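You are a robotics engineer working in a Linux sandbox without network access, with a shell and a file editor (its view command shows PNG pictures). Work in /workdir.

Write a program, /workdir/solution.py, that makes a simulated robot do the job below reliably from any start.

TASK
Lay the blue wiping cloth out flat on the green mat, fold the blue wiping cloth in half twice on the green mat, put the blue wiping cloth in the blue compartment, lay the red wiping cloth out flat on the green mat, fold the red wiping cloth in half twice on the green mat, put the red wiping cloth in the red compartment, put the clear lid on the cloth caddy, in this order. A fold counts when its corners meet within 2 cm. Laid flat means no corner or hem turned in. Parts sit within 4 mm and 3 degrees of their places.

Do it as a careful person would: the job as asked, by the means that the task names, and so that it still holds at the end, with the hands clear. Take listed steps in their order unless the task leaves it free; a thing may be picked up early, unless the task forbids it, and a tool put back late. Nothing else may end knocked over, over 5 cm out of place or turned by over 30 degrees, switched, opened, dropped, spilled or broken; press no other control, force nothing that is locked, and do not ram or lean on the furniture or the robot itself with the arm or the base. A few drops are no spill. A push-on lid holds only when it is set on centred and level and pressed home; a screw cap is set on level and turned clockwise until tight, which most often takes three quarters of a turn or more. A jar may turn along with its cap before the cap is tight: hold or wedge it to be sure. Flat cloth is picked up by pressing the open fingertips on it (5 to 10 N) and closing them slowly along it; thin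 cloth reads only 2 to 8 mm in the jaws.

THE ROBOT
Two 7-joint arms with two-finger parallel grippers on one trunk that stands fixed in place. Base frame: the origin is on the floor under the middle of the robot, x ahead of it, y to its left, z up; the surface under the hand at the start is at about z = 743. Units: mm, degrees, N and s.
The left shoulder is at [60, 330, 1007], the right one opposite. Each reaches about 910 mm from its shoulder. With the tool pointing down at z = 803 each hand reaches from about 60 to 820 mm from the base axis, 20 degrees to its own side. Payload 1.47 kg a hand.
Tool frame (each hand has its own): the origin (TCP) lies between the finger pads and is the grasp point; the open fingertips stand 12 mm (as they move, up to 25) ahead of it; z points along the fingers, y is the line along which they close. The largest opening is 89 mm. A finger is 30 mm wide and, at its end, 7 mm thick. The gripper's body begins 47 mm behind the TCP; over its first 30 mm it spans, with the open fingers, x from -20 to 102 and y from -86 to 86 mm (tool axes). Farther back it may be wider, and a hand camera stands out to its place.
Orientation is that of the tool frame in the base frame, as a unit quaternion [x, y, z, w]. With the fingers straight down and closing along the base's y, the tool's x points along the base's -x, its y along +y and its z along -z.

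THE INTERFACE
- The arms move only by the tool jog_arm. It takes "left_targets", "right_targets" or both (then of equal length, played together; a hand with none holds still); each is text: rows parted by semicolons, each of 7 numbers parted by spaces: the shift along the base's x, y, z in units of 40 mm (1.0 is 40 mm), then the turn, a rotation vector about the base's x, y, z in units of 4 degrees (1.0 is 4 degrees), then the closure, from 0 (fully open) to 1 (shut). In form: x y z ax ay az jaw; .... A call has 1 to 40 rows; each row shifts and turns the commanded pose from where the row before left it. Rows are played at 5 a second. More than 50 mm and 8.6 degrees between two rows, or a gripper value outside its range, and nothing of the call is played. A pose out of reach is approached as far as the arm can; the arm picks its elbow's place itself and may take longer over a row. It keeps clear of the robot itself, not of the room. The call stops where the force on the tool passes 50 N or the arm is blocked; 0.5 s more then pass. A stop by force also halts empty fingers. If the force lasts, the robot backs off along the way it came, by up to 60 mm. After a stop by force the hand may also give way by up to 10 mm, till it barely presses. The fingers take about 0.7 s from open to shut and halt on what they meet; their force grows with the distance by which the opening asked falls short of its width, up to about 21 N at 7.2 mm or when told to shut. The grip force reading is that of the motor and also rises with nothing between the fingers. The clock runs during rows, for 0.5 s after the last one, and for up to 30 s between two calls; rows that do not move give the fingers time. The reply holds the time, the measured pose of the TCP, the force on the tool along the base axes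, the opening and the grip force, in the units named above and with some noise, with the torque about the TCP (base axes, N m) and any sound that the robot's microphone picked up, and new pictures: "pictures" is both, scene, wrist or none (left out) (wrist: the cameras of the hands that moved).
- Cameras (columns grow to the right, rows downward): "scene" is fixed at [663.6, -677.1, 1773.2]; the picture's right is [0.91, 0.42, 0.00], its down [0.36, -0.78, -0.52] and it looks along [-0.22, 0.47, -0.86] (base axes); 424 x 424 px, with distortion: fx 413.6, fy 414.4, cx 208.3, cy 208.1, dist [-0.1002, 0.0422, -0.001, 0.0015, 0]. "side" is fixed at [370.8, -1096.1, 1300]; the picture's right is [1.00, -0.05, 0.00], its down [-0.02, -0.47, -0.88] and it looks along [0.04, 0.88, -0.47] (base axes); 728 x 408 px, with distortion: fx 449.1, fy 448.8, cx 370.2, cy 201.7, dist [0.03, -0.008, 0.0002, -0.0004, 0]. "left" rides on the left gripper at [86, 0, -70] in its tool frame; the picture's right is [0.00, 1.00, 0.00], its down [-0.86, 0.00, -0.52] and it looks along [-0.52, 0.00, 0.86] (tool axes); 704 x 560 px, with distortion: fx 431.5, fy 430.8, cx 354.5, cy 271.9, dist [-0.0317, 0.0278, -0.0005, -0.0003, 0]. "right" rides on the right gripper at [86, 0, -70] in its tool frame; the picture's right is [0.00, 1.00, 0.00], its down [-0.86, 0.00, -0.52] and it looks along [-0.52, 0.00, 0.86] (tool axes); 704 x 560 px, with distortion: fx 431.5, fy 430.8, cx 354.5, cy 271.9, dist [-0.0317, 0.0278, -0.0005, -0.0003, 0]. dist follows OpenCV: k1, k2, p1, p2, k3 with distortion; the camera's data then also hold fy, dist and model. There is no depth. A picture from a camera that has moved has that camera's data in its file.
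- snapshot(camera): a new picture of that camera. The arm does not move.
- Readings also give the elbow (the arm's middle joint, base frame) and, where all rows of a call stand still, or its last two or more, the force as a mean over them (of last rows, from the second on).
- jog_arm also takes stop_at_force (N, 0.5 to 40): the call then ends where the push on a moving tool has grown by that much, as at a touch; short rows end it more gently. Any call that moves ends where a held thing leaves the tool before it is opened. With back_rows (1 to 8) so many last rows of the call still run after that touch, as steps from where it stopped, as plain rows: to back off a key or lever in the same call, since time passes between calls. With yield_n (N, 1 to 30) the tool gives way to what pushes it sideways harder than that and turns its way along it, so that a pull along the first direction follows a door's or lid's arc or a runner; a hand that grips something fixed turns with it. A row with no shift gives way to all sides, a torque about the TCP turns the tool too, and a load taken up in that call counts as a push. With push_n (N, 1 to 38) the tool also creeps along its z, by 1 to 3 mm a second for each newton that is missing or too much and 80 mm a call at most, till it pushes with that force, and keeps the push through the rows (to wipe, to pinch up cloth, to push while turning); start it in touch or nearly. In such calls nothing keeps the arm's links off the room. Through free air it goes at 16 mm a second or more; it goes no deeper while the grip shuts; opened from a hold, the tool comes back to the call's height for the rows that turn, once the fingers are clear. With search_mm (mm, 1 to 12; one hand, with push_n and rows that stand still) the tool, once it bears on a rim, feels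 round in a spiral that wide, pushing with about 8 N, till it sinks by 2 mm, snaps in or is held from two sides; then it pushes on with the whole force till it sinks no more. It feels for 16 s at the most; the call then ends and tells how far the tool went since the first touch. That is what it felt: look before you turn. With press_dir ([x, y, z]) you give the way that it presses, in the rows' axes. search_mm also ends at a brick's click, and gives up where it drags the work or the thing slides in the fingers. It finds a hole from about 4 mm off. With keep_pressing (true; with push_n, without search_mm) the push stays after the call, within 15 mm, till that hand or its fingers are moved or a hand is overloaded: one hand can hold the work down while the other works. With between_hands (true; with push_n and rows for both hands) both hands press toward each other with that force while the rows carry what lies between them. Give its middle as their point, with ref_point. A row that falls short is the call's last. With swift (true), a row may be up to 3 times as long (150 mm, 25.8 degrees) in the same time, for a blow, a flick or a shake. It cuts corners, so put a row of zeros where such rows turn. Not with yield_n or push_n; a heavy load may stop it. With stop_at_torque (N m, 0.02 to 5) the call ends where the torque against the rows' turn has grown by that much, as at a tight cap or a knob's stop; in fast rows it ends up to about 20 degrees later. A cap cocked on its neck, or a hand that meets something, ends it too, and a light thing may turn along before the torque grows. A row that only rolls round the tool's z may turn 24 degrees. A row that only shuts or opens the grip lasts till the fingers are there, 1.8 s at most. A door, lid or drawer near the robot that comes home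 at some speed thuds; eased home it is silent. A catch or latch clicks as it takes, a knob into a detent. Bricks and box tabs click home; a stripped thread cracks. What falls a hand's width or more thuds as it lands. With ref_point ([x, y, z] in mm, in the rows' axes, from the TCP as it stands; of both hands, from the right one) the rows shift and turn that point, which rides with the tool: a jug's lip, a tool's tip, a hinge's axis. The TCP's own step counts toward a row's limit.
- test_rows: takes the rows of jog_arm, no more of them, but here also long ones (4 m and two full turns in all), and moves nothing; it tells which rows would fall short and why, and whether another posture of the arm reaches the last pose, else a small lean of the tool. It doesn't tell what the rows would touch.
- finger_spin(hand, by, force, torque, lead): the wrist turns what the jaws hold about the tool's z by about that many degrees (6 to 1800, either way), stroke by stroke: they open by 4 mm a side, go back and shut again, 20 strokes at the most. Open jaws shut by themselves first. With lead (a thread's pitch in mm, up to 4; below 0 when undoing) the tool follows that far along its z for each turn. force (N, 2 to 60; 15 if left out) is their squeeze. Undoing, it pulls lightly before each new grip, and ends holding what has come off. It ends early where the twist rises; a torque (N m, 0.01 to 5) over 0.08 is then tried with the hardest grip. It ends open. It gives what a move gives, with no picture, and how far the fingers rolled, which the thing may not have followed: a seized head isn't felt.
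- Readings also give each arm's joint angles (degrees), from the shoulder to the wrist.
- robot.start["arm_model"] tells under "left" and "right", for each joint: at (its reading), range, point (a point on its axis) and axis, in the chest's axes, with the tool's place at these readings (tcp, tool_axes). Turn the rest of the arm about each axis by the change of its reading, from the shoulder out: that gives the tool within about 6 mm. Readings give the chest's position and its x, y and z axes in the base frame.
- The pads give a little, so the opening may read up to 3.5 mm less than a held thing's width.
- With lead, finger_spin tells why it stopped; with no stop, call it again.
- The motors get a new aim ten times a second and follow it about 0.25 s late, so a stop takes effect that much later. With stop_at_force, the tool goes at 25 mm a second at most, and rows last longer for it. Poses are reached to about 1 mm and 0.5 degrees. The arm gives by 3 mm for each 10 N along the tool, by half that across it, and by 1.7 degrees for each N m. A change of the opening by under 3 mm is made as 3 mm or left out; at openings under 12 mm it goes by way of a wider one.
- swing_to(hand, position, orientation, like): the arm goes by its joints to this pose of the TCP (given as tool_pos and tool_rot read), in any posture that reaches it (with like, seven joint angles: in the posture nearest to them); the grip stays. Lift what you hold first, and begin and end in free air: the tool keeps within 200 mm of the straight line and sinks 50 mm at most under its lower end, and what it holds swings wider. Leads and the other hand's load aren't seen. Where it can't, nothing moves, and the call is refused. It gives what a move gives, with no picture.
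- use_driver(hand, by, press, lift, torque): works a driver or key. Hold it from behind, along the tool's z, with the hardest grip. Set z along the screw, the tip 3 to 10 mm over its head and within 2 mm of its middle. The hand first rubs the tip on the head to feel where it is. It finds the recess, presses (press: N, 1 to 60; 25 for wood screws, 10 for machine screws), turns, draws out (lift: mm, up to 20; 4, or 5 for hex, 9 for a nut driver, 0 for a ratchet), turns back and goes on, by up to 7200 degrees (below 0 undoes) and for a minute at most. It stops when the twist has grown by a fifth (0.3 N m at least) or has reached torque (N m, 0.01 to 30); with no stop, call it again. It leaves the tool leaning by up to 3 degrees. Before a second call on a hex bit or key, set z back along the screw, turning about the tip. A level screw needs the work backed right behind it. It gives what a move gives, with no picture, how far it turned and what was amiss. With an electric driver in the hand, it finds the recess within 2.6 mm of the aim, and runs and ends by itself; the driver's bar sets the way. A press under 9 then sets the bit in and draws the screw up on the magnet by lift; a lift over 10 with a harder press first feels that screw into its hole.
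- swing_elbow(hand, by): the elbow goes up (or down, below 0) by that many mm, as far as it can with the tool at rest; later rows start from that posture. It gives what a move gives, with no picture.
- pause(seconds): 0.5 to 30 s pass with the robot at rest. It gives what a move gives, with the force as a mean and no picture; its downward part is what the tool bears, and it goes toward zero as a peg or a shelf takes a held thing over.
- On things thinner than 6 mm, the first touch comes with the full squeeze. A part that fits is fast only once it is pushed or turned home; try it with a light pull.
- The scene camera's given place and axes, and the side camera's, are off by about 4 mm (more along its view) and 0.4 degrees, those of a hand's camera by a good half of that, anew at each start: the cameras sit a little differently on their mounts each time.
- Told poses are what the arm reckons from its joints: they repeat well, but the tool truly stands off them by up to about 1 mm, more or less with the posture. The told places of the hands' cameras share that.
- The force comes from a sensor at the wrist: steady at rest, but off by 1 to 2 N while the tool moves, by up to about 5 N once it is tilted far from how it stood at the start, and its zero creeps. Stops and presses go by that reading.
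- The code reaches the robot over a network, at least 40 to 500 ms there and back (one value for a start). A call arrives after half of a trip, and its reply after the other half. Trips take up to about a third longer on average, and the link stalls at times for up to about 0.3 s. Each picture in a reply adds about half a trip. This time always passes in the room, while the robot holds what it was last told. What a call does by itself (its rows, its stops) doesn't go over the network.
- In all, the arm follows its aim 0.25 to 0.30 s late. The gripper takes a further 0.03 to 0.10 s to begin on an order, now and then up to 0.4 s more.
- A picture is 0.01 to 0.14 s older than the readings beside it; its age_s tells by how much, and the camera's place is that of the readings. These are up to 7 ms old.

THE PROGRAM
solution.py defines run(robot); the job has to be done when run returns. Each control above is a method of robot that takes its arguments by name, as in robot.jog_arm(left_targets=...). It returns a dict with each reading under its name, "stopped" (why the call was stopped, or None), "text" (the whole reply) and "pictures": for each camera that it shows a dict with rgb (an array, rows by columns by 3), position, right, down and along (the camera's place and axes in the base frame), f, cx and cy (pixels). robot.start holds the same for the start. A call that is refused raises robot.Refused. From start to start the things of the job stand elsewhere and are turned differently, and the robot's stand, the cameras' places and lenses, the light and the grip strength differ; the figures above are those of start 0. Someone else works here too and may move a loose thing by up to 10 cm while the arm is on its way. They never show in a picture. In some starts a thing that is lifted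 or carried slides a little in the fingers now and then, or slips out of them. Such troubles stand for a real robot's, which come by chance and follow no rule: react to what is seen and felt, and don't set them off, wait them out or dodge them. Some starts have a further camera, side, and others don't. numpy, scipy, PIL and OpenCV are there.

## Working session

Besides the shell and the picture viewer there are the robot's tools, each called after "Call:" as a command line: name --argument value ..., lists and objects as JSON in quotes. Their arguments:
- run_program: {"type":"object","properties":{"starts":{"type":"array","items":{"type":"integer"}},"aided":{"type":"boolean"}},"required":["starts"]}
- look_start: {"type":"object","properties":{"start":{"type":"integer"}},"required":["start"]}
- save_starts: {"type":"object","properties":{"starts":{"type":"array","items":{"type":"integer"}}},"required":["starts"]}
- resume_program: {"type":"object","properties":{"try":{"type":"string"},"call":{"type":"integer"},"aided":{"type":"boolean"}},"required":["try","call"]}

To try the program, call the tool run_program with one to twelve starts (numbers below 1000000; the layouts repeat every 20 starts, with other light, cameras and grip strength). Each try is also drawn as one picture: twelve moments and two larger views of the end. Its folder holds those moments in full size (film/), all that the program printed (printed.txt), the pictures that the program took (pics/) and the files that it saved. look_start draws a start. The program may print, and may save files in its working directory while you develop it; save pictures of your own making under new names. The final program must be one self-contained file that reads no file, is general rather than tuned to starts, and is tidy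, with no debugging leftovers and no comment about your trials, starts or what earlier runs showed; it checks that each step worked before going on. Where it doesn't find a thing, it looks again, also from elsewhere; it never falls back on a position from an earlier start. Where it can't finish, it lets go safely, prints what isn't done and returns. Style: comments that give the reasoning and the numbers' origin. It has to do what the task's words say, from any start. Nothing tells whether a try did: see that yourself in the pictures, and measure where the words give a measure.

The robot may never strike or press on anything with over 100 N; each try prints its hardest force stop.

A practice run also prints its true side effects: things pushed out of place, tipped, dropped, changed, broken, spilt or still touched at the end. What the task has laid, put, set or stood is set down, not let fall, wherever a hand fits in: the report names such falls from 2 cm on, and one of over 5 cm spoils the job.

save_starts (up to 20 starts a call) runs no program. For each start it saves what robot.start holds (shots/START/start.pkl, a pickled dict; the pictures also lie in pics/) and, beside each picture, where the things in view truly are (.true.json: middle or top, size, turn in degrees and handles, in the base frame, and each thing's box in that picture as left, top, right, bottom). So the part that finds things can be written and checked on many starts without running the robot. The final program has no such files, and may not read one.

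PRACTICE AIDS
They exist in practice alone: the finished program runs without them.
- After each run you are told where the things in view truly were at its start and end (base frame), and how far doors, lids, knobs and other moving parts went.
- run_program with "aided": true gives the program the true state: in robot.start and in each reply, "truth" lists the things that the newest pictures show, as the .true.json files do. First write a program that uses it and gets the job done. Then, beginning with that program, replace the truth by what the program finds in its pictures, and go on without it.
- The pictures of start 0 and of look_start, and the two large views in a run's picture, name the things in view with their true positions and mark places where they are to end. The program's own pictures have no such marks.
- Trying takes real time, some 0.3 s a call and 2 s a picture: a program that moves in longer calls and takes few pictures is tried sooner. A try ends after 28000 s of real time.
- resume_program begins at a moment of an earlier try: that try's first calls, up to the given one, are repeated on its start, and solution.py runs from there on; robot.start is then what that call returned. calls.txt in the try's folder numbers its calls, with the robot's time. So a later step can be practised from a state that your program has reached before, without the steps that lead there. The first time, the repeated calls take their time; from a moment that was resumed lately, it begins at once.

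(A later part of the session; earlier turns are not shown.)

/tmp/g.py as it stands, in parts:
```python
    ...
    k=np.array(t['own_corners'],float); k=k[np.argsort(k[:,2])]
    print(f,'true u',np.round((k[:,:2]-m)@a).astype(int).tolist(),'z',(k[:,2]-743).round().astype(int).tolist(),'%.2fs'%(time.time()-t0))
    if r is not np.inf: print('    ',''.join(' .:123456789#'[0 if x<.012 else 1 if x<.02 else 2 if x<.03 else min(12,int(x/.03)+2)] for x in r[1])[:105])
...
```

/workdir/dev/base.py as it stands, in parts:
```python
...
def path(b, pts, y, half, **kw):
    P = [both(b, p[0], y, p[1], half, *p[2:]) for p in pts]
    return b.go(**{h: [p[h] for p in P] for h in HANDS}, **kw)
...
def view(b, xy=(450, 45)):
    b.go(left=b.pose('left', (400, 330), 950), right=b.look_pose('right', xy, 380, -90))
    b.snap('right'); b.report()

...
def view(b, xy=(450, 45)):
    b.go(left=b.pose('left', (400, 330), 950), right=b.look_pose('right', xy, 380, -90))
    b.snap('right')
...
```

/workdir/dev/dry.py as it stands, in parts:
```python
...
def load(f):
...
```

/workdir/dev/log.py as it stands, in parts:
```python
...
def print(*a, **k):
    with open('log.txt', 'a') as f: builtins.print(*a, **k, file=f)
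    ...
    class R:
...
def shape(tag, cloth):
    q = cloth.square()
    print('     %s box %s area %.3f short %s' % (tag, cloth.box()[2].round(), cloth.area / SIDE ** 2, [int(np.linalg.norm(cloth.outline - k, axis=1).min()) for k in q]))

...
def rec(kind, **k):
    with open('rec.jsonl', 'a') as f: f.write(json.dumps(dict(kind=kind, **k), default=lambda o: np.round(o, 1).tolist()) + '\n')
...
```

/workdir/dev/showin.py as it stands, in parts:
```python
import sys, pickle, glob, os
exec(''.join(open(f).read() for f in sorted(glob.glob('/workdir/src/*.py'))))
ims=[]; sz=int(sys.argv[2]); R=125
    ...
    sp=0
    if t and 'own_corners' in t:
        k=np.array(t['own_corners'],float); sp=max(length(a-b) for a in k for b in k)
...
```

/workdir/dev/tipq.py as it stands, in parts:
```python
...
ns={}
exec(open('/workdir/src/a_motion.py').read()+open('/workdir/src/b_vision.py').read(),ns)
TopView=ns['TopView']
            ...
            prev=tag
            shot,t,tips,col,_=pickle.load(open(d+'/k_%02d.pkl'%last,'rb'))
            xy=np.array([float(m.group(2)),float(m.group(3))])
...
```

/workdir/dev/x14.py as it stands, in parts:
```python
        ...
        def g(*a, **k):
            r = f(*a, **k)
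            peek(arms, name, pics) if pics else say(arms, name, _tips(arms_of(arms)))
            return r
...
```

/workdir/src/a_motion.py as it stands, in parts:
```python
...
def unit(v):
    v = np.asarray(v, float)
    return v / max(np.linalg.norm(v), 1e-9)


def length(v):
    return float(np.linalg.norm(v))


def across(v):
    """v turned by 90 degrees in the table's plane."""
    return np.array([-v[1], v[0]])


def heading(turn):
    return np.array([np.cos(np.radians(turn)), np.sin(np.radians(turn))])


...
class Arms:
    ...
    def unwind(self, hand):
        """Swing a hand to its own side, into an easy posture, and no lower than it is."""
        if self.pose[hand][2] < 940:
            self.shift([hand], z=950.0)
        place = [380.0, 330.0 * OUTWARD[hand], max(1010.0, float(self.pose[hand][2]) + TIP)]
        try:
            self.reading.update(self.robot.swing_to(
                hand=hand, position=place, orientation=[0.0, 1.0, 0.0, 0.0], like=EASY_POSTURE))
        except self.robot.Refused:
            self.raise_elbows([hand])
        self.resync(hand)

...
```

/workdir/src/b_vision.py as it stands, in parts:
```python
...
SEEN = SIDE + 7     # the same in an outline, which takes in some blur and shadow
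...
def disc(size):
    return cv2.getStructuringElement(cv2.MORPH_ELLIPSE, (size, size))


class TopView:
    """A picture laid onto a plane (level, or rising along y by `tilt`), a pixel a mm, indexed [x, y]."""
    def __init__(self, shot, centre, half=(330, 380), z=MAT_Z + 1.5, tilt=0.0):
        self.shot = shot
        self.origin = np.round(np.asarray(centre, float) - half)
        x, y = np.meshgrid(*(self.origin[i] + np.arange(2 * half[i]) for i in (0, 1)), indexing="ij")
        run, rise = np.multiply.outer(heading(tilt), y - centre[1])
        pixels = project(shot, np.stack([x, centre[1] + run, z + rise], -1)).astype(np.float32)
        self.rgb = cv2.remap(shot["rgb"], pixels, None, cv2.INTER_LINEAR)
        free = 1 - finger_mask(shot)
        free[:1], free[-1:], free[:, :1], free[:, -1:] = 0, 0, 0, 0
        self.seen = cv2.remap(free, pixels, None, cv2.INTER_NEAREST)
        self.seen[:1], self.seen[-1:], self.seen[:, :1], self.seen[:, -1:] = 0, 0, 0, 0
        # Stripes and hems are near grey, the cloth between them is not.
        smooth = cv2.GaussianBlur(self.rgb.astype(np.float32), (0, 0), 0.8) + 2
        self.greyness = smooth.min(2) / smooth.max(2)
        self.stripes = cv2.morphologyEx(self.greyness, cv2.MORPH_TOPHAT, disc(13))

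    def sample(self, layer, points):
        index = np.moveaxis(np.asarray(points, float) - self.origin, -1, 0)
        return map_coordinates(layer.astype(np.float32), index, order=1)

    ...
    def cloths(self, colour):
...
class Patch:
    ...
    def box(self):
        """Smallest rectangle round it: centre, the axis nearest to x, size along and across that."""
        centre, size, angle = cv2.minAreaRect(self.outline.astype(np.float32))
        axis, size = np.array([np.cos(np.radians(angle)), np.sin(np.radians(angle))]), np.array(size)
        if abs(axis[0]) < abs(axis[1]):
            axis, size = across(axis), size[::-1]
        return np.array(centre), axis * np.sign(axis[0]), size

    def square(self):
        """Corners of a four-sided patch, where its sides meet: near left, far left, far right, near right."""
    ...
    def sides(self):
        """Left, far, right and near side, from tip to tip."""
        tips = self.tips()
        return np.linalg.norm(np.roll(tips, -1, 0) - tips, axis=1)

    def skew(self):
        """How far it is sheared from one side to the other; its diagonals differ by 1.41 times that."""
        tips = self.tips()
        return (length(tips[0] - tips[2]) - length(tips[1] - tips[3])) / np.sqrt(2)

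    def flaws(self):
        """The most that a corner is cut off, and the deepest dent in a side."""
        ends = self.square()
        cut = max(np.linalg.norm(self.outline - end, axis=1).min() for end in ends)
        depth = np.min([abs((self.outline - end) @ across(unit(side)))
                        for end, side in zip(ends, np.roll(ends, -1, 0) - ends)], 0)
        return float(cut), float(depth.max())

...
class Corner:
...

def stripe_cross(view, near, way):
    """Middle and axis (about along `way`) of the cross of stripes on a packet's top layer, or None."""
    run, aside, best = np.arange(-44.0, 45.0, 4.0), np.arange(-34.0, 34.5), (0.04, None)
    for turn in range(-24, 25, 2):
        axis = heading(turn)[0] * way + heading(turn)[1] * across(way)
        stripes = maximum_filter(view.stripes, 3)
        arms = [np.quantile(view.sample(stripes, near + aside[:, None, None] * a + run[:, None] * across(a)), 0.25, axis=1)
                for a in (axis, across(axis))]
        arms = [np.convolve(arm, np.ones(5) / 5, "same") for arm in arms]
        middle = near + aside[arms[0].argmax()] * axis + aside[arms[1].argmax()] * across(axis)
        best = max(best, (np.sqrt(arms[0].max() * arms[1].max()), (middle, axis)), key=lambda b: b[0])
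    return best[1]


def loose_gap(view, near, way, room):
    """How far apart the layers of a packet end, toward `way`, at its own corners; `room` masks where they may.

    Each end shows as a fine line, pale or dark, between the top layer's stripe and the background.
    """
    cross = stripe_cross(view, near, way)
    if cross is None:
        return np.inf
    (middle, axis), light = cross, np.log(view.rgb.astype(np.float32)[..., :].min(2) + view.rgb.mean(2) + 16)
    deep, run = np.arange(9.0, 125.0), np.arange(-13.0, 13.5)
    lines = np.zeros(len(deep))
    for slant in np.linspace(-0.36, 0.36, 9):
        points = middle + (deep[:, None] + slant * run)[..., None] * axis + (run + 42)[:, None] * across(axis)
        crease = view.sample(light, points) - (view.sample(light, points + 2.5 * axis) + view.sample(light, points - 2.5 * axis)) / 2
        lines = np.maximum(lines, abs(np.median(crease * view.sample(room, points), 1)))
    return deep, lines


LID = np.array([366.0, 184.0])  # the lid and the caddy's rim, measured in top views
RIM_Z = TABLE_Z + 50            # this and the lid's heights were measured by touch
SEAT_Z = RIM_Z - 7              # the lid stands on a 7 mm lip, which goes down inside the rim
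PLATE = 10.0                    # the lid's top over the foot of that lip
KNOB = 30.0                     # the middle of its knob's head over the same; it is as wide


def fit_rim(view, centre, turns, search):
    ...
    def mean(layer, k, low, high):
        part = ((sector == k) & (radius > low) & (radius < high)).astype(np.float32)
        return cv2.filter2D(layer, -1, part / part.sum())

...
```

```bash
cd /workdir; python3 - <<'E'
p='src/b_vision.py'; s=open(p).read()
a=s.index('def stripe_cross'); b=s.index('LID = np.array(')
new='''def stripe_cross(view, near, way):
    """Middle and axis (about along `way`) of the cross of stripes on a packet's top layer, or None."""
    run, aside = np.arange(-44.0, 45.0, 4.0), np.arange(-34.0, 34.5)
    stripes, best = maximum_filter(view.stripes, 3), (0.04, None)
    for turn in range(-24, 25, 2):
        axis = heading(turn) @ [way, across(way)]
        arms = [view.sample(stripes, near + aside[:, None, None] * a + run[:, None] * across(a)) for a in (axis, across(axis))]
        arms = [np.convolve(np.quantile(arm, 0.25, axis=1), np.ones(5) / 5, "same") for arm in arms]
        middle = near + aside[arms[0].argmax()] * axis + aside[arms[1].argmax()] * across(axis)
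        best = max(best, (np.sqrt(arms[0].max() * arms[1].max()), (middle, axis)), key=lambda b: b[0])
    return best[1]


def loose_gap(view, near, way, room):
    """How far apart a packet's layers end, by its own corners; infinite if the top layer is flapped over.

    The loose ends lie toward `way`, within the mask `room`. Each shows as a fine line, pale or dark.
    """
    cross = stripe_cross(view, near, way)
    if cross is None:
        return np.inf
    (middle, axis), light = cross, np.log(view.rgb.min(2) + view.rgb.mean(2) + 16).astype(np.float32)
    axes = np.array([axis, across(axis)])
    plain = np.r_[-42:-12, 13:43]
    plain = middle + np.stack(np.meshgrid(plain, plain), -1) @ axes
    fine = cv2.GaussianBlur(light, (0, 0), 0.8) - cv2.GaussianBlur(light, (0, 0), 2.5)
    print('     plain', (abs(view.sample(fine, plain)) > 0.05).sum())
    if (abs(view.sample(fine, plain)) > 0.05).sum() > 1e9:
        return np.inf
    deep, run, lines = np.arange(11.0, 125.0), np.arange(-13.0, 13.5), []
    for slant in np.linspace(-0.36, 0.36, 9):
        points = middle + np.stack(np.broadcast_arrays(deep[:, None] + slant * run, run + 42), -1) @ axes
        crease = sum(k * view.sample(light, points + u * axis) for k, u in ((1, 0), (-0.5, 2.5), (-0.5, -2.5)))
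        lines.append(abs(np.median(crease * view.sample(room, points), 1)))
    ends = deep[np.max(lines, 0) > 0.12]  # ends give 0.15 or more, creases and grain 0.06 at most
    return float(np.ptp(ends)) - 9 if len(ends) else np.inf  # the filter widens one line to 9 mm


'''
s=s[:a]+new+s[b:]; open(p,'w').write(s)
s=open('/tmp/g.py').read()
a=s.index("    print(f,'true u'")
s=s[:a]+"""    print(f,'gap %.0f'%r,'true u %.0f 2D %.0f 3D %.0f'%(np.ptp((k[:,:2]-m)@a),max(length((p-q)[:2]) for p in k for q in k),max(length(p-q) for p in k for q in k)))
"""
open('/tmp/g.py','w').write(s)
E
python3 /tmp/g.py | paste - - 
```

```text
     plain 0	070_start21/k_12 gap 23 true u 25 2D 25 3D 29
     plain 0	070_start23/k_25 gap 9 true u 18 2D 18 3D 24
     plain 0	070_start29/k_12 gap 6 true u 14 2D 14 3D 16
     plain 0	070_start34/k_33 gap 17 true u 21 2D 21 3D 25
     plain 0	070_start36/k_20 gap 10 true u 23 2D 23 3D 24
     plain 0	070_start36/k_34 gap 6 true u 10 2D 10 3D 16
     plain 0	070_start37/k_12 gap 5 true u 16 2D 17 3D 24
     plain 0	070_start38/k_20 gap 12 true u 19 2D 19 3D 31
     plain 180	070_start31/k_27 gap 51 true u 57 2D 57 3D 58
070_start32/k_17 gap inf true u 46 2D 115 3D 115	     plain 322
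070_start21/k_26 gap 2 true u 150 2D 189 3D 190	     plain 394
071_start17/k_02 gap 15 true u 12 2D 12 3D 15	     plain 0
072_start17/k_02 gap 16 true u 18 2D 18 3D 25	     plain 0
073_start17/k_02 gap 16 true u 18 2D 18 3D 20	     plain 0
069_start17/k_02 gap 11 true u 12 2D 12 3D 17	     plain 0
070_start37/k_14 gap 26 true u 35 2D 38 3D 40	     plain 0
070_start34/k_35 gap 25 true u 34 2D 34 3D 37	     plain 1
070_start36/k_36 gap 14 true u 20 2D 22 3D 25	     plain 0
055_start10/k_21 gap 22 true u 22 2D 25 3D 25	     plain 0
071_start17/k_04 gap 13 true u 19 2D 23 3D 26	     plain 57
073_start17/k_04 gap 17 true u 21 2D 21 3D 27	     plain 626
070_start21/k_14 gap 1 true u 43 2D 107 3D 127	     plain 5
070_start38/k_22 gap -5 true u 62 2D 118 3D 122	     plain 0
070_start23/k_27 gap -3 true u 64 2D 129 3D 134	     plain 425
070_start31/k_29 gap -7 true u 43 2D 90 3D 117	     plain 0
070_start36/k_22 gap -6 true u 44 2D 76 3D 94	
```

```bash
cd /workdir; cat > /tmp/f1.py <<'E'
import json,glob,pickle,os
exec(''.join(open(f).read() for f in sorted(glob.glob('/workdir/src/*.py'))))
for f in sorted(glob.glob('runs/*/rec.jsonl')):
    if f[5:8]<'053': continue
    for l in open(f):
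        r=json.loads(l)
        if r['kind']!='f1': continue
        def patch(n):
            shot,t,tips,col,_=pickle.load(open(os.path.dirname(f)+'/k_%02d.pkl'%n,'rb'))
            c=shot['position'][:2]; v=TopView(shot,c); return min(v.cloths(col),key=lambda p:length(p.centre-c)),t
        P,t=patch(r['pic']); Q,_=patch(r['pic0'])
        if 'own_corners' not in t: continue
        b=np.array(t['own_corners'],float)
        o=np.argsort(-b[:,1]); L=sorted(o[:2],key=lambda i:b[i,2]); R=sorted(o[2:],key=lambda i:b[i,2])
        i=lambda v:' '.join('%3.0f'%x for x in v)
        d=[b[L[0]]-b[L[1]],b[R[0]]-b[R[1]]]
        print(f[5:-10].ljust(12),'%2d'%r['pic'],'flat cut,dent',i(Q.flaws()),'skew %3.0f'%Q.skew(),'sides',i(Q.sides()),'| box',i(P.box()[2]-[SEEN/2,SEEN]),'flaws',i(P.flaws()),'area %.3f'%(P.area/SEEN**2),'| L',i(d[0]),'R',i(d[1]),'| %3.0f'%max(map(length,d)))
E
python3 /tmp/f1.py
```

```text
053_start1   14 flat cut,dent   7   5 skew  -8 sides 269 274 274 275 | box   4   7 flaws   9   6 area 0.515 | L   2   6  -2 R   8   4  -1 |   9
053_start1   22 flat cut,dent   6   4 skew  -7 sides 273 278 268 278 | box   5  12 flaws   8   5 area 0.523 | L  10   6  -2 R  10   5  -1 |  12
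053_start1   30 flat cut,dent   7   5 skew  -3 sides 268 270 272 278 | box   3   0 flaws   7   5 area 0.506 | L   1   6  -2 R   2  -1  -3 |   6
053_start12  17 flat cut,dent   8   5 skew   5 sides 267 275 271 271 | box   2   4 flaws   7   5 area 0.503 | L   5   6   0 R   0 -11  -9 |  14
053_start16  11 flat cut,dent   6   5 skew  -2 sides 266 275 270 276 | box   1   3 flaws   7   5 area 0.500 | L  -3   0  -3 R  -2   0  -2 |   4
053_start18  11 flat cut,dent   9   6 skew  -2 sides 267 273 268 263 | box  -1   2 flaws   5   5 area 0.485 | L   0   7  -2 R   2  -2  -3 |   7
053_start19  11 flat cut,dent   8   6 skew  -9 sides 269 271 268 274 | box   3   8 flaws  10   8 area 0.513 | L   7  12 -11 R  -2   7   0 |  18
053_start19  30 flat cut,dent  10   7 skew   1 sides 273 278 270 278 | box   2   9 flaws   5   4 area 0.508 | L   7   0  -4 R -10 -12  -3 |  16
053_start25  10 flat cut,dent   5   4 skew   0 sides 269 270 265 275 | box  -0   2 flaws   4   3 area 0.492 | L   4  -2  -1 R   1  -2  -1 |   5
053_start25  32 flat cut,dent   6   6 skew   5 sides 271 263 264 272 | box   2   4 flaws   8   5 area 0.499 | L  -9  11   0 R  15  -6  -5 |  17
053_start30  10 flat cut,dent   7   5 skew   3 sides 270 276 269 273 | box   2   5 flaws   6   4 area 0.501 | L   3  -1  -4 R   9  18   0 |  20
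053_start30  26 flat cut,dent  11   8 skew  -7 sides 273 270 270 274 | box   2   4 flaws   6   5 area 0.508 | L  -3  -4  -9 R  15  15  -7 |  22
053_start7   12 flat cut,dent  10   7 skew   1 sides 265 274 264 272 | box  -2   1 flaws   4   3 area 0.486 | L  -3   1  -6 R  -8  -9 -10 |  16
053_start9   14 flat cut,dent   9   6 skew   4 sides 266 272 272 269 | box   1   2 flaws   7   6 area 0.498 | L  -3  -4  -6 R  -3 -15  -2 |  15
055_start10  17 flat cut,dent   8   6 skew   9 sides 269 265 271 267 | box   1   3 flaws   5   4 area 0.491 | L   5 -11  -2 R   4  -4  -7 |  12
055_start2   15 flat cut,dent   7   5 skew  -6 sides 260 269 268 273 | box   0   1 flaws   6   7 area 0.485 | L  -9  -5  -1 R  10   4  -1 |  11
055_start3   12 flat cut,dent   5   4 skew   2 sides 281 281 273 279 | box   4   8 flaws   3   2 area 0.515 | L   4  -2  -4 R   1  -5  -1 |   6
055_start3   33 flat cut,dent   8   6 skew   0 sides 275 274 276 274 | box   3   7 flaws   5   3 area 0.510 | L   3   2   0 R  -1 -10 -11 |  15
055_start6   34 flat cut,dent   9  10 skew  -4 sides 273 266 261 269 | box  -1  -3 flaws   5   6 area 0.478 | L -18   7  -3 R  10  -7  -2 |  20
070_start21  11 flat cut,dent   7   6 skew  -6 sides 264 272 269 271 | box  -1  -0 flaws   4   3 area 0.493 | L   2   5  -2 R   5   2  -2 |   6
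070_start21  25 flat cut,dent   8   5 skew  -1 sides 270 275 267 268 | box   4  -1 flaws   9   6 area 0.492 | L  12   4  -2 R -22   2   0 |  22
070_start23  24 flat cut,dent   6   4 skew   6 sides 268 273 271 279 | box   2   5 flaws   5   3 area 0.503 | L  -2  -4  -2 R   5  -6  -4 |   9
070_start23  37 flat cut,dent   9   8 skew  -2 sides 272 277 264 274 | box   3   6 flaws   9   7 area 0.501 | L   6   7   0 R   6   5  -2 |   9
070_start26  23 flat cut,dent   9   9 skew   7 sides 255 268 254 272 | box  -0   5 flaws   9   6 area 0.483 | L  -3  24   0 R -27   8  -8 |  29
070_start29  11 flat cut,dent   6   4 skew   5 sides 271 272 279 273 | box   3  10 flaws   5   4 area 0.511 | L   9  -2  -1 R   4  -4  -1 |   9
070_start29  30 flat cut,dent   7   5 skew   0 sides 274 279 268 275 | box   4   4 flaws   8   5 area 0.507 | L  10   2   0 R  -2   0  -1 |  10
070_start31  26 flat cut,dent   7   5 skew  -0 sides 276 277 272 274 | box   3   7 flaws   5   3 area 0.507 | L   2   3 -10 R   3  -5  -4 |  11
070_start32  16 flat cut,dent   8   6 skew  -6 sides 283 282 272 275 | box   3   9 flaws   7   5 area 0.511 | L  -4   9   0 R   4   1  -2 |  10
070_start32  25 flat cut,dent  10   8 skew   6 sides 279 267 275 278 | box   4  11 flaws   9   6 area 0.517 | L -13  29  -1 R   3  -4  -2 |  32
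070_start32  30 flat cut,dent  11   9 skew -11 sides 281 264 262 279 | box   4   7 flaws   7   5 area 0.515 | L   7  -1  -2 R -31  -6  -3 |  32
070_start32  33 flat cut,dent  12  10 skew   7 sides 279 266 277 278 | box   3   9 flaws   7   5 area 0.514 | L -13  28  -6 R   1  -2  -6 |  31
070_start34  11 flat cut,dent   8   7 skew -12 sides 263 274 268 268 | box   1   4 flaws  11   8 area 0.500 | L  11  11  -2 R -12  -4  -1 |  16
070_start34  32 flat cut,dent   7   4 skew -19 sides 266 267 269 267 | box   2   4 flaws  10   7 area 0.503 | L   8  14  -5 R   5  10   0 |  17
070_start36  19 flat cut,dent   6   5 skew  -5 sides 269 275 264 262 | box  -1   2 flaws   5   4 area 0.482 | L   6   3  -1 R  12  -2  -2 |  12
070_start36  33 flat cut,dent   6   4 skew   2 sides 264 270 270 272 | box   0   4 flaws   4   3 area 0.492 | L   0  -2  -2 R   9  -6  -5 |  12
070_start37  11 flat cut,dent   6   5 skew  -3 sides 268 275 268 278 | box   1   1 flaws   4   3 area 0.495 | L   3   2  -4 R   1   1  -1 |   5
070_start38  19 flat cut,dent   5   4 skew  -4 sides 270 277 269 272 | box   1   4 flaws   5   4 area 0.496 | L   3   3  -2 R   8   1  -1 |   8
```

```bash
cd /workdir; python3 - <<'E'
p='src/b_vision.py'; s=open(p).read()
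a=s.index('def loose_gap'); b=s.index('LID = np.array(')
new='''def layers_apart(view, inside, ways, room):
    """How far apart the corners of a cloth's layers lie.

    From the point `inside` on the top layer, 48 mm from its edges, each of the two `ways` leads out over
    the layers' ends, within the mask `room`. Each end shows as a fine line, pale or dark.
    """
    deep, run, gaps = np.arange(110.0), np.arange(-12.0, 12.5), []
    for way, aside in (ways, ways[::-1]):
        lines = []
        for slant in np.linspace(-0.36, 0.36, 9):
            points = inside + (deep[:, None] + slant * run)[..., None] * way + (run + 20)[:, None] * aside
            crease = sum(k * view.sample(view.light, points + u * way) for k, u in ((1, 0), (-0.5, 2.5), (-0.5, -2.5)))
            lines.append(abs(np.median(crease * view.sample(room, points), 1)))
        ends = deep[np.max(lines, 0) > 0.12]  # ends give 0.15 or more, creases and grain 0.06 at most
        gaps.append(max(np.ptp(ends) - 9, 0.0) if len(ends) else 0.0)  # one hem is 9 mm wide in this filter
    print('     gaps', gaps)
    # The ends part farther toward the corner than where they are seen.
    return 1.1 * np.hypot(*gaps) + 3


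def packet_gap(view, near, way, room):
    """The same for a packet whose loose ends lie toward `way`; infinite if its top layer is flapped over."""
    cross = stripe_cross(view, near, way)
    if cross is None:
        return np.inf
    middle, ways = cross[0], np.array([cross[1], across(cross[1])])
    plain = np.r_[-38:-12, 13:39]
    fine = cv2.GaussianBlur(view.light, (0, 0), 0.8) - cv2.GaussianBlur(view.light, (0, 0), 2.5)
    print('     plain', (abs(view.sample(fine, middle + np.stack(np.meshgrid(plain, plain), -1) @ ways)) > 0.05).sum())
    # Between the stripes a smooth layer has next to no such pixels, a flap's edge makes 150 or more.
    if (abs(view.sample(fine, middle + np.stack(np.meshgrid(plain, plain), -1) @ ways)) > 0.05).sum() > 1e9:
        return np.inf
    return layers_apart(view, middle + 14 * ways.sum(0), ways, room)


'''
s=s[:a]+new+s[b:]
s=s.replace('''        self.stripes = cv2.morphologyEx(self.greyness, cv2.MORPH_TOPHAT, disc(13))
''','''        self.stripes = cv2.morphologyEx(self.greyness, cv2.MORPH_TOPHAT, disc(13))
        # In this light a pale line stands out from red and from blue alike.
        self.light = np.log(self.rgb.min(2) + self.rgb.mean(2) + 16).astype(np.float32)
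''')
open(p,'w').write(s)
s=open('/tmp/g.py').read().replace('loose_gap','packet_gap'); open('/tmp/g.py','w').write(s)
s=open('/tmp/f1.py').read()
a=s.index("        print(f[5:-10]")
s=s[:a]+"""        e=P.square(); out=[]
        import io,contextlib
        buf=io.StringIO()
        with contextlib.redirect_stdout(buf):
          for k,a,b_ in ((0,1,3),(3,2,0)):
            ways=np.array([unit(e[k]-e[a]),unit(e[k]-e[b_])]); out.append(layers_apart(P.view,e[k]-48*ways.sum(0),ways,cv2.dilate(P.mask,disc(5))))
        print(f[5:-10].ljust(12),'%2d'%r['pic'],'| L',i(d[0]),'R',i(d[1]),'| true',i(map(length,d)),'seen',i(out),buf.getvalue().replace('np.float64','').replace('\\n','').replace('     gaps',''))
"""
open('/tmp/f1b.py','w').write(s)
E
python3 /tmp/f1b.py; python3 /tmp/g.py | sed 's/np.float64//g' | tr -d '\n' | sed 's/3D \([0-9]*\)/3D \1\n/g'
```

```text
053_start1   14 | L   2   6  -2 R   8   4  -1 | true   7   9 seen   4   5  [(1.0), 0.0] [(1.0), (1.0)]
053_start1   22 | L  10   6  -2 R  10   5  -1 | true  12  11 seen   4   5  [(1.0), 0.0] [(1.0), (2.0)]
053_start1   30 | L   1   6  -2 R   2  -1  -3 | true   6   4 seen   6   5  [(1.0), (3.0)] [(2.0), 0.0]
053_start12  17 | L   5   6   0 R   0 -11  -9 | true   8  14 seen   3   6  [(0.0), 0.0] [0.0, (3.0)]
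053_start16  11 | L  -3   0  -3 R  -2   0  -2 | true   4   3 seen   6   6  [(3.0), (1.0)] [(3.0), 0.0]
053_start18  11 | L   0   7  -2 R   2  -2  -3 | true   7   4 seen   6   3  [0.0, (3.0)] [0.0, 0.0]
053_start19  11 | L   7  12 -11 R  -2   7   0 | true  18   7 seen   4   5  [(1.0), 0.0] [(1.0), (1.0)]
053_start19  30 | L   7   0  -4 R -10 -12  -3 | true   8  16 seen   5   3  [(1.0), (1.0)] [0.0, 0.0]
053_start25  10 | L   4  -2  -1 R   1  -2  -1 | true   5   2 seen   3   5  [(0.0), (0.0)] [(2.0), 0.0]
053_start25  32 | L  -9  11   0 R  15  -6  -5 | true  14  17 seen   3  10  [0.0, 0.0] [0.0, (6.0)]
053_start30  10 | L   3  -1  -4 R   9  18   0 | true   5  20 seen   5   4  [(1.0), (1.0)] [(1.0), 0.0]
053_start30  26 | L  -3  -4  -9 R  15  15  -7 | true  10  22 seen   3   3  [0.0, 0.0] [0.0, 0.0]
053_start7   12 | L  -3   1  -6 R  -8  -9 -10 | true   7  16 seen   5   6  [(2.0), (1.0)] [(3.0), 0.0]
053_start9   14 | L  -3  -4  -6 R  -3 -15  -2 | true   8  15 seen   5   5  [(1.0), (1.0)] [(2.0), 0.0]
055_start10  17 | L   5 -11  -2 R   4  -4  -7 | true  12   9 seen   4   4  [(0.0), (1.0)] [(1.0), 0.0]
055_start2   15 | L  -9  -5  -1 R  10   4  -1 | true  10  11 seen   5   3  [0.0, (2.0)] [0.0, 0.0]
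055_start3   12 | L   4  -2  -4 R   1  -5  -1 | true   6   5 seen   5   4  [(1.0), (1.0)] [(1.0), 0.0]
055_start3   33 | L   3   2   0 R  -1 -10 -11 | true   4  15 seen   3   4  [0.0, 0.0] [0.0, (1.0)]
055_start6   34 | L -18   7  -3 R  10  -7  -2 | true  20  12 seen  20   3  [(15.0), (2.0)] [0.0, 0.0]
070_start21  11 | L   2   5  -2 R   5   2  -2 | true   6   6 seen   4   4  [(1.0), 0.0] [(1.0), 0.0]
070_start21  25 | L  12   4  -2 R -22   2   0 | true  13  22 seen   4   6  [(1.0), 0.0] [(2.0), (2.0)]
070_start23  24 | L  -2  -4  -2 R   5  -6  -4 | true   5   9 seen   4   3  [0.0, (1.0)] [0.0, 0.0]
070_start23  37 | L   6   7   0 R   6   5  -2 | true   9   8 seen   4   6  [(1.0), 0.0] [(2.0), (2.0)]
070_start26  23 | L  -3  24   0 R -27   8  -8 | true  24  29 seen   3   4  [0.0, 0.0] [0.0, (1.0)]
070_start29  11 | L   9  -2  -1 R   4  -4  -1 | true   9   6 seen   5   4  [(1.0), (1.0)] [(1.0), 0.0]
070_start29  30 | L  10   2   0 R  -2   0  -1 | true  10   2 seen   5   4  [(2.0), (1.0)] [(1.0), 0.0]
070_start31  26 | L   2   3 -10 R   3  -5  -4 | true  11   7 seen   5   4  [(1.0), (1.0)] [(1.0), 0.0]
070_start32  16 | L  -4   9   0 R   4   1  -2 | true  10   5 seen   3   4  [0.0, 0.0] [0.0, (1.0)]
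070_start32  25 | L -13  29  -1 R   3  -4  -2 | true  32   5 seen   4   4  [(0.0), (1.0)] [(1.0), 0.0]
070_start32  30 | L   7  -1  -2 R -31  -6  -3 | true   7  32 seen   5   3  [0.0, (2.0)] [0.0, 0.0]
070_start32  33 | L -13  28  -6 R   1  -2  -6 | true  31   6 seen   5   5  [(1.0), (1.0)] [(2.0), 0.0]
070_start34  11 | L  11  11  -2 R -12  -4  -1 | true  16  13 seen   3   4  [(0.0), 0.0] [(1.0), 0.0]
070_start34  32 | L   8  14  -5 R   5  10   0 | true  17  11 seen   7   3  [0.0, (4.0)] [0.0, 0.0]
070_start36  19 | L   6   3  -1 R  12  -2  -2 | true   7  12 seen   5   5  [(0.0), (2.0)] [(2.0), 0.0]
070_start36  33 | L   0  -2  -2 R   9  -6  -5 | true   3  12 seen   5   4  [(1.0), (1.0)] [(1.0), 0.0]
070_start37  11 | L   3   2  -4 R   1   1  -1 | true   5   2 seen   5   5  [(1.0), (2.0)] [(2.0), 0.0]
070_start38  19 | L   3   3  -2 R   8   1  -1 | true   5   8 seen   5   4  [(1.0), (2.0)] [(1.0), 0.0]
     plain 0     gaps [(22.0), 0.0]070_start21/k_12 gap 27 true u 25 2D 25 3D 29
     plain 0     gaps [(8.0), 0.0]070_start23/k_25 gap 12 true u 18 2D 18 3D 24
     plain 0     gaps [(6.0), 0.0]070_start29/k_12 gap 10 true u 14 2D 14 3D 16
     plain 0     gaps [(15.0), (4.0)]070_start34/k_33 gap 20 true u 21 2D 21 3D 25
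     plain 0     gaps [(8.0), (7.0)]070_start36/k_20 gap 15 true u 23 2D 23 3D 24
     plain 0     gaps [(6.0), (0.0)]070_start36/k_34 gap 10 true u 10 2D 10 3D 16
     plain 0     gaps [(2.0), 0.0]070_start37/k_12 gap 5 true u 16 2D 17 3D 24
     plain 0     gaps [(11.0), (2.0)]070_start38/k_20 gap 15 true u 19 2D 19 3D 31
     plain 121     gaps [(48.0), (0.0)]070_start31/k_27 gap 56 true u 57 2D 57 3D 58070
_start32/k_17 gap inf true u 46 2D 115 3D 115
     plain 238     gaps [(2.0), (2.0)]070_start21/k_26 gap 6 true u 150 2D 189 3D 190
     plain 245     gaps [(15.0), (0.0)]071_start17/k_02 gap 20 true u 12 2D 12 3D 15
     plain 0     gaps [(16.0), 0.0]072_start17/k_02 gap 21 true u 18 2D 18 3D 25
     plain 0     gaps [(15.0), 0.0]073_start17/k_02 gap 20 true u 18 2D 18 3D 20
     plain 0     gaps [(10.0), (0.0)]069_start17/k_02 gap 14 true u 12 2D 12 3D 17
     plain 0     gaps [(22.0), 0.0]070_start37/k_14 gap 27 true u 35 2D 38 3D 40
     plain 0     gaps [(25.0), (0.0)]070_start34/k_35 gap 31 true u 34 2D 34 3D 37
     plain 1     gaps [(15.0), 0.0]070_start36/k_36 gap 20 true u 20 2D 22 3D 25
     plain 0     gaps [(22.0), (1.0)]055_start10/k_21 gap 27 true u 22 2D 25 3D 25
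     plain 0     gaps [(11.0), 0.0]071_start17/k_04 gap 15 true u 19 2D 23 3D 26
     plain 18     gaps [(16.0), 0.0]073_start17/k_04 gap 21 true u 21 2D 21 3D 27
     plain 451     gaps [(3.0), 0.0]070_start21/k_14 gap 6 true u 43 2D 107 3D 127
     plain 0     gaps [0.0, 0.0]070_start38/k_22 gap 3 true u 62 2D 118 3D 122
     plain 0     gaps [(21.0), 0.0]070_start23/k_27 gap 26 true u 64 2D 129 3D 134
     plain 319     gaps [0.0, 0.0]070_start31/k_29 gap 3 true u 43 2D 90 3D 117
     plain 0     gaps [0.0, 0.0]070_start36/k_22 gap 3 true u 44 2D 76 3D 94
```

```bash
cd /workdir; cd runs; R=170 PLAIN=1 python3 ../dev/show.py 3 520 070_start32/k_25.pkl 070_start32/k_30.pkl 070_start26/k_23.pkl 070_start21/k_25.pkl 053_start30/k_10.pkl 070_start34/k_32.pkl
```

```text
(no output)
```

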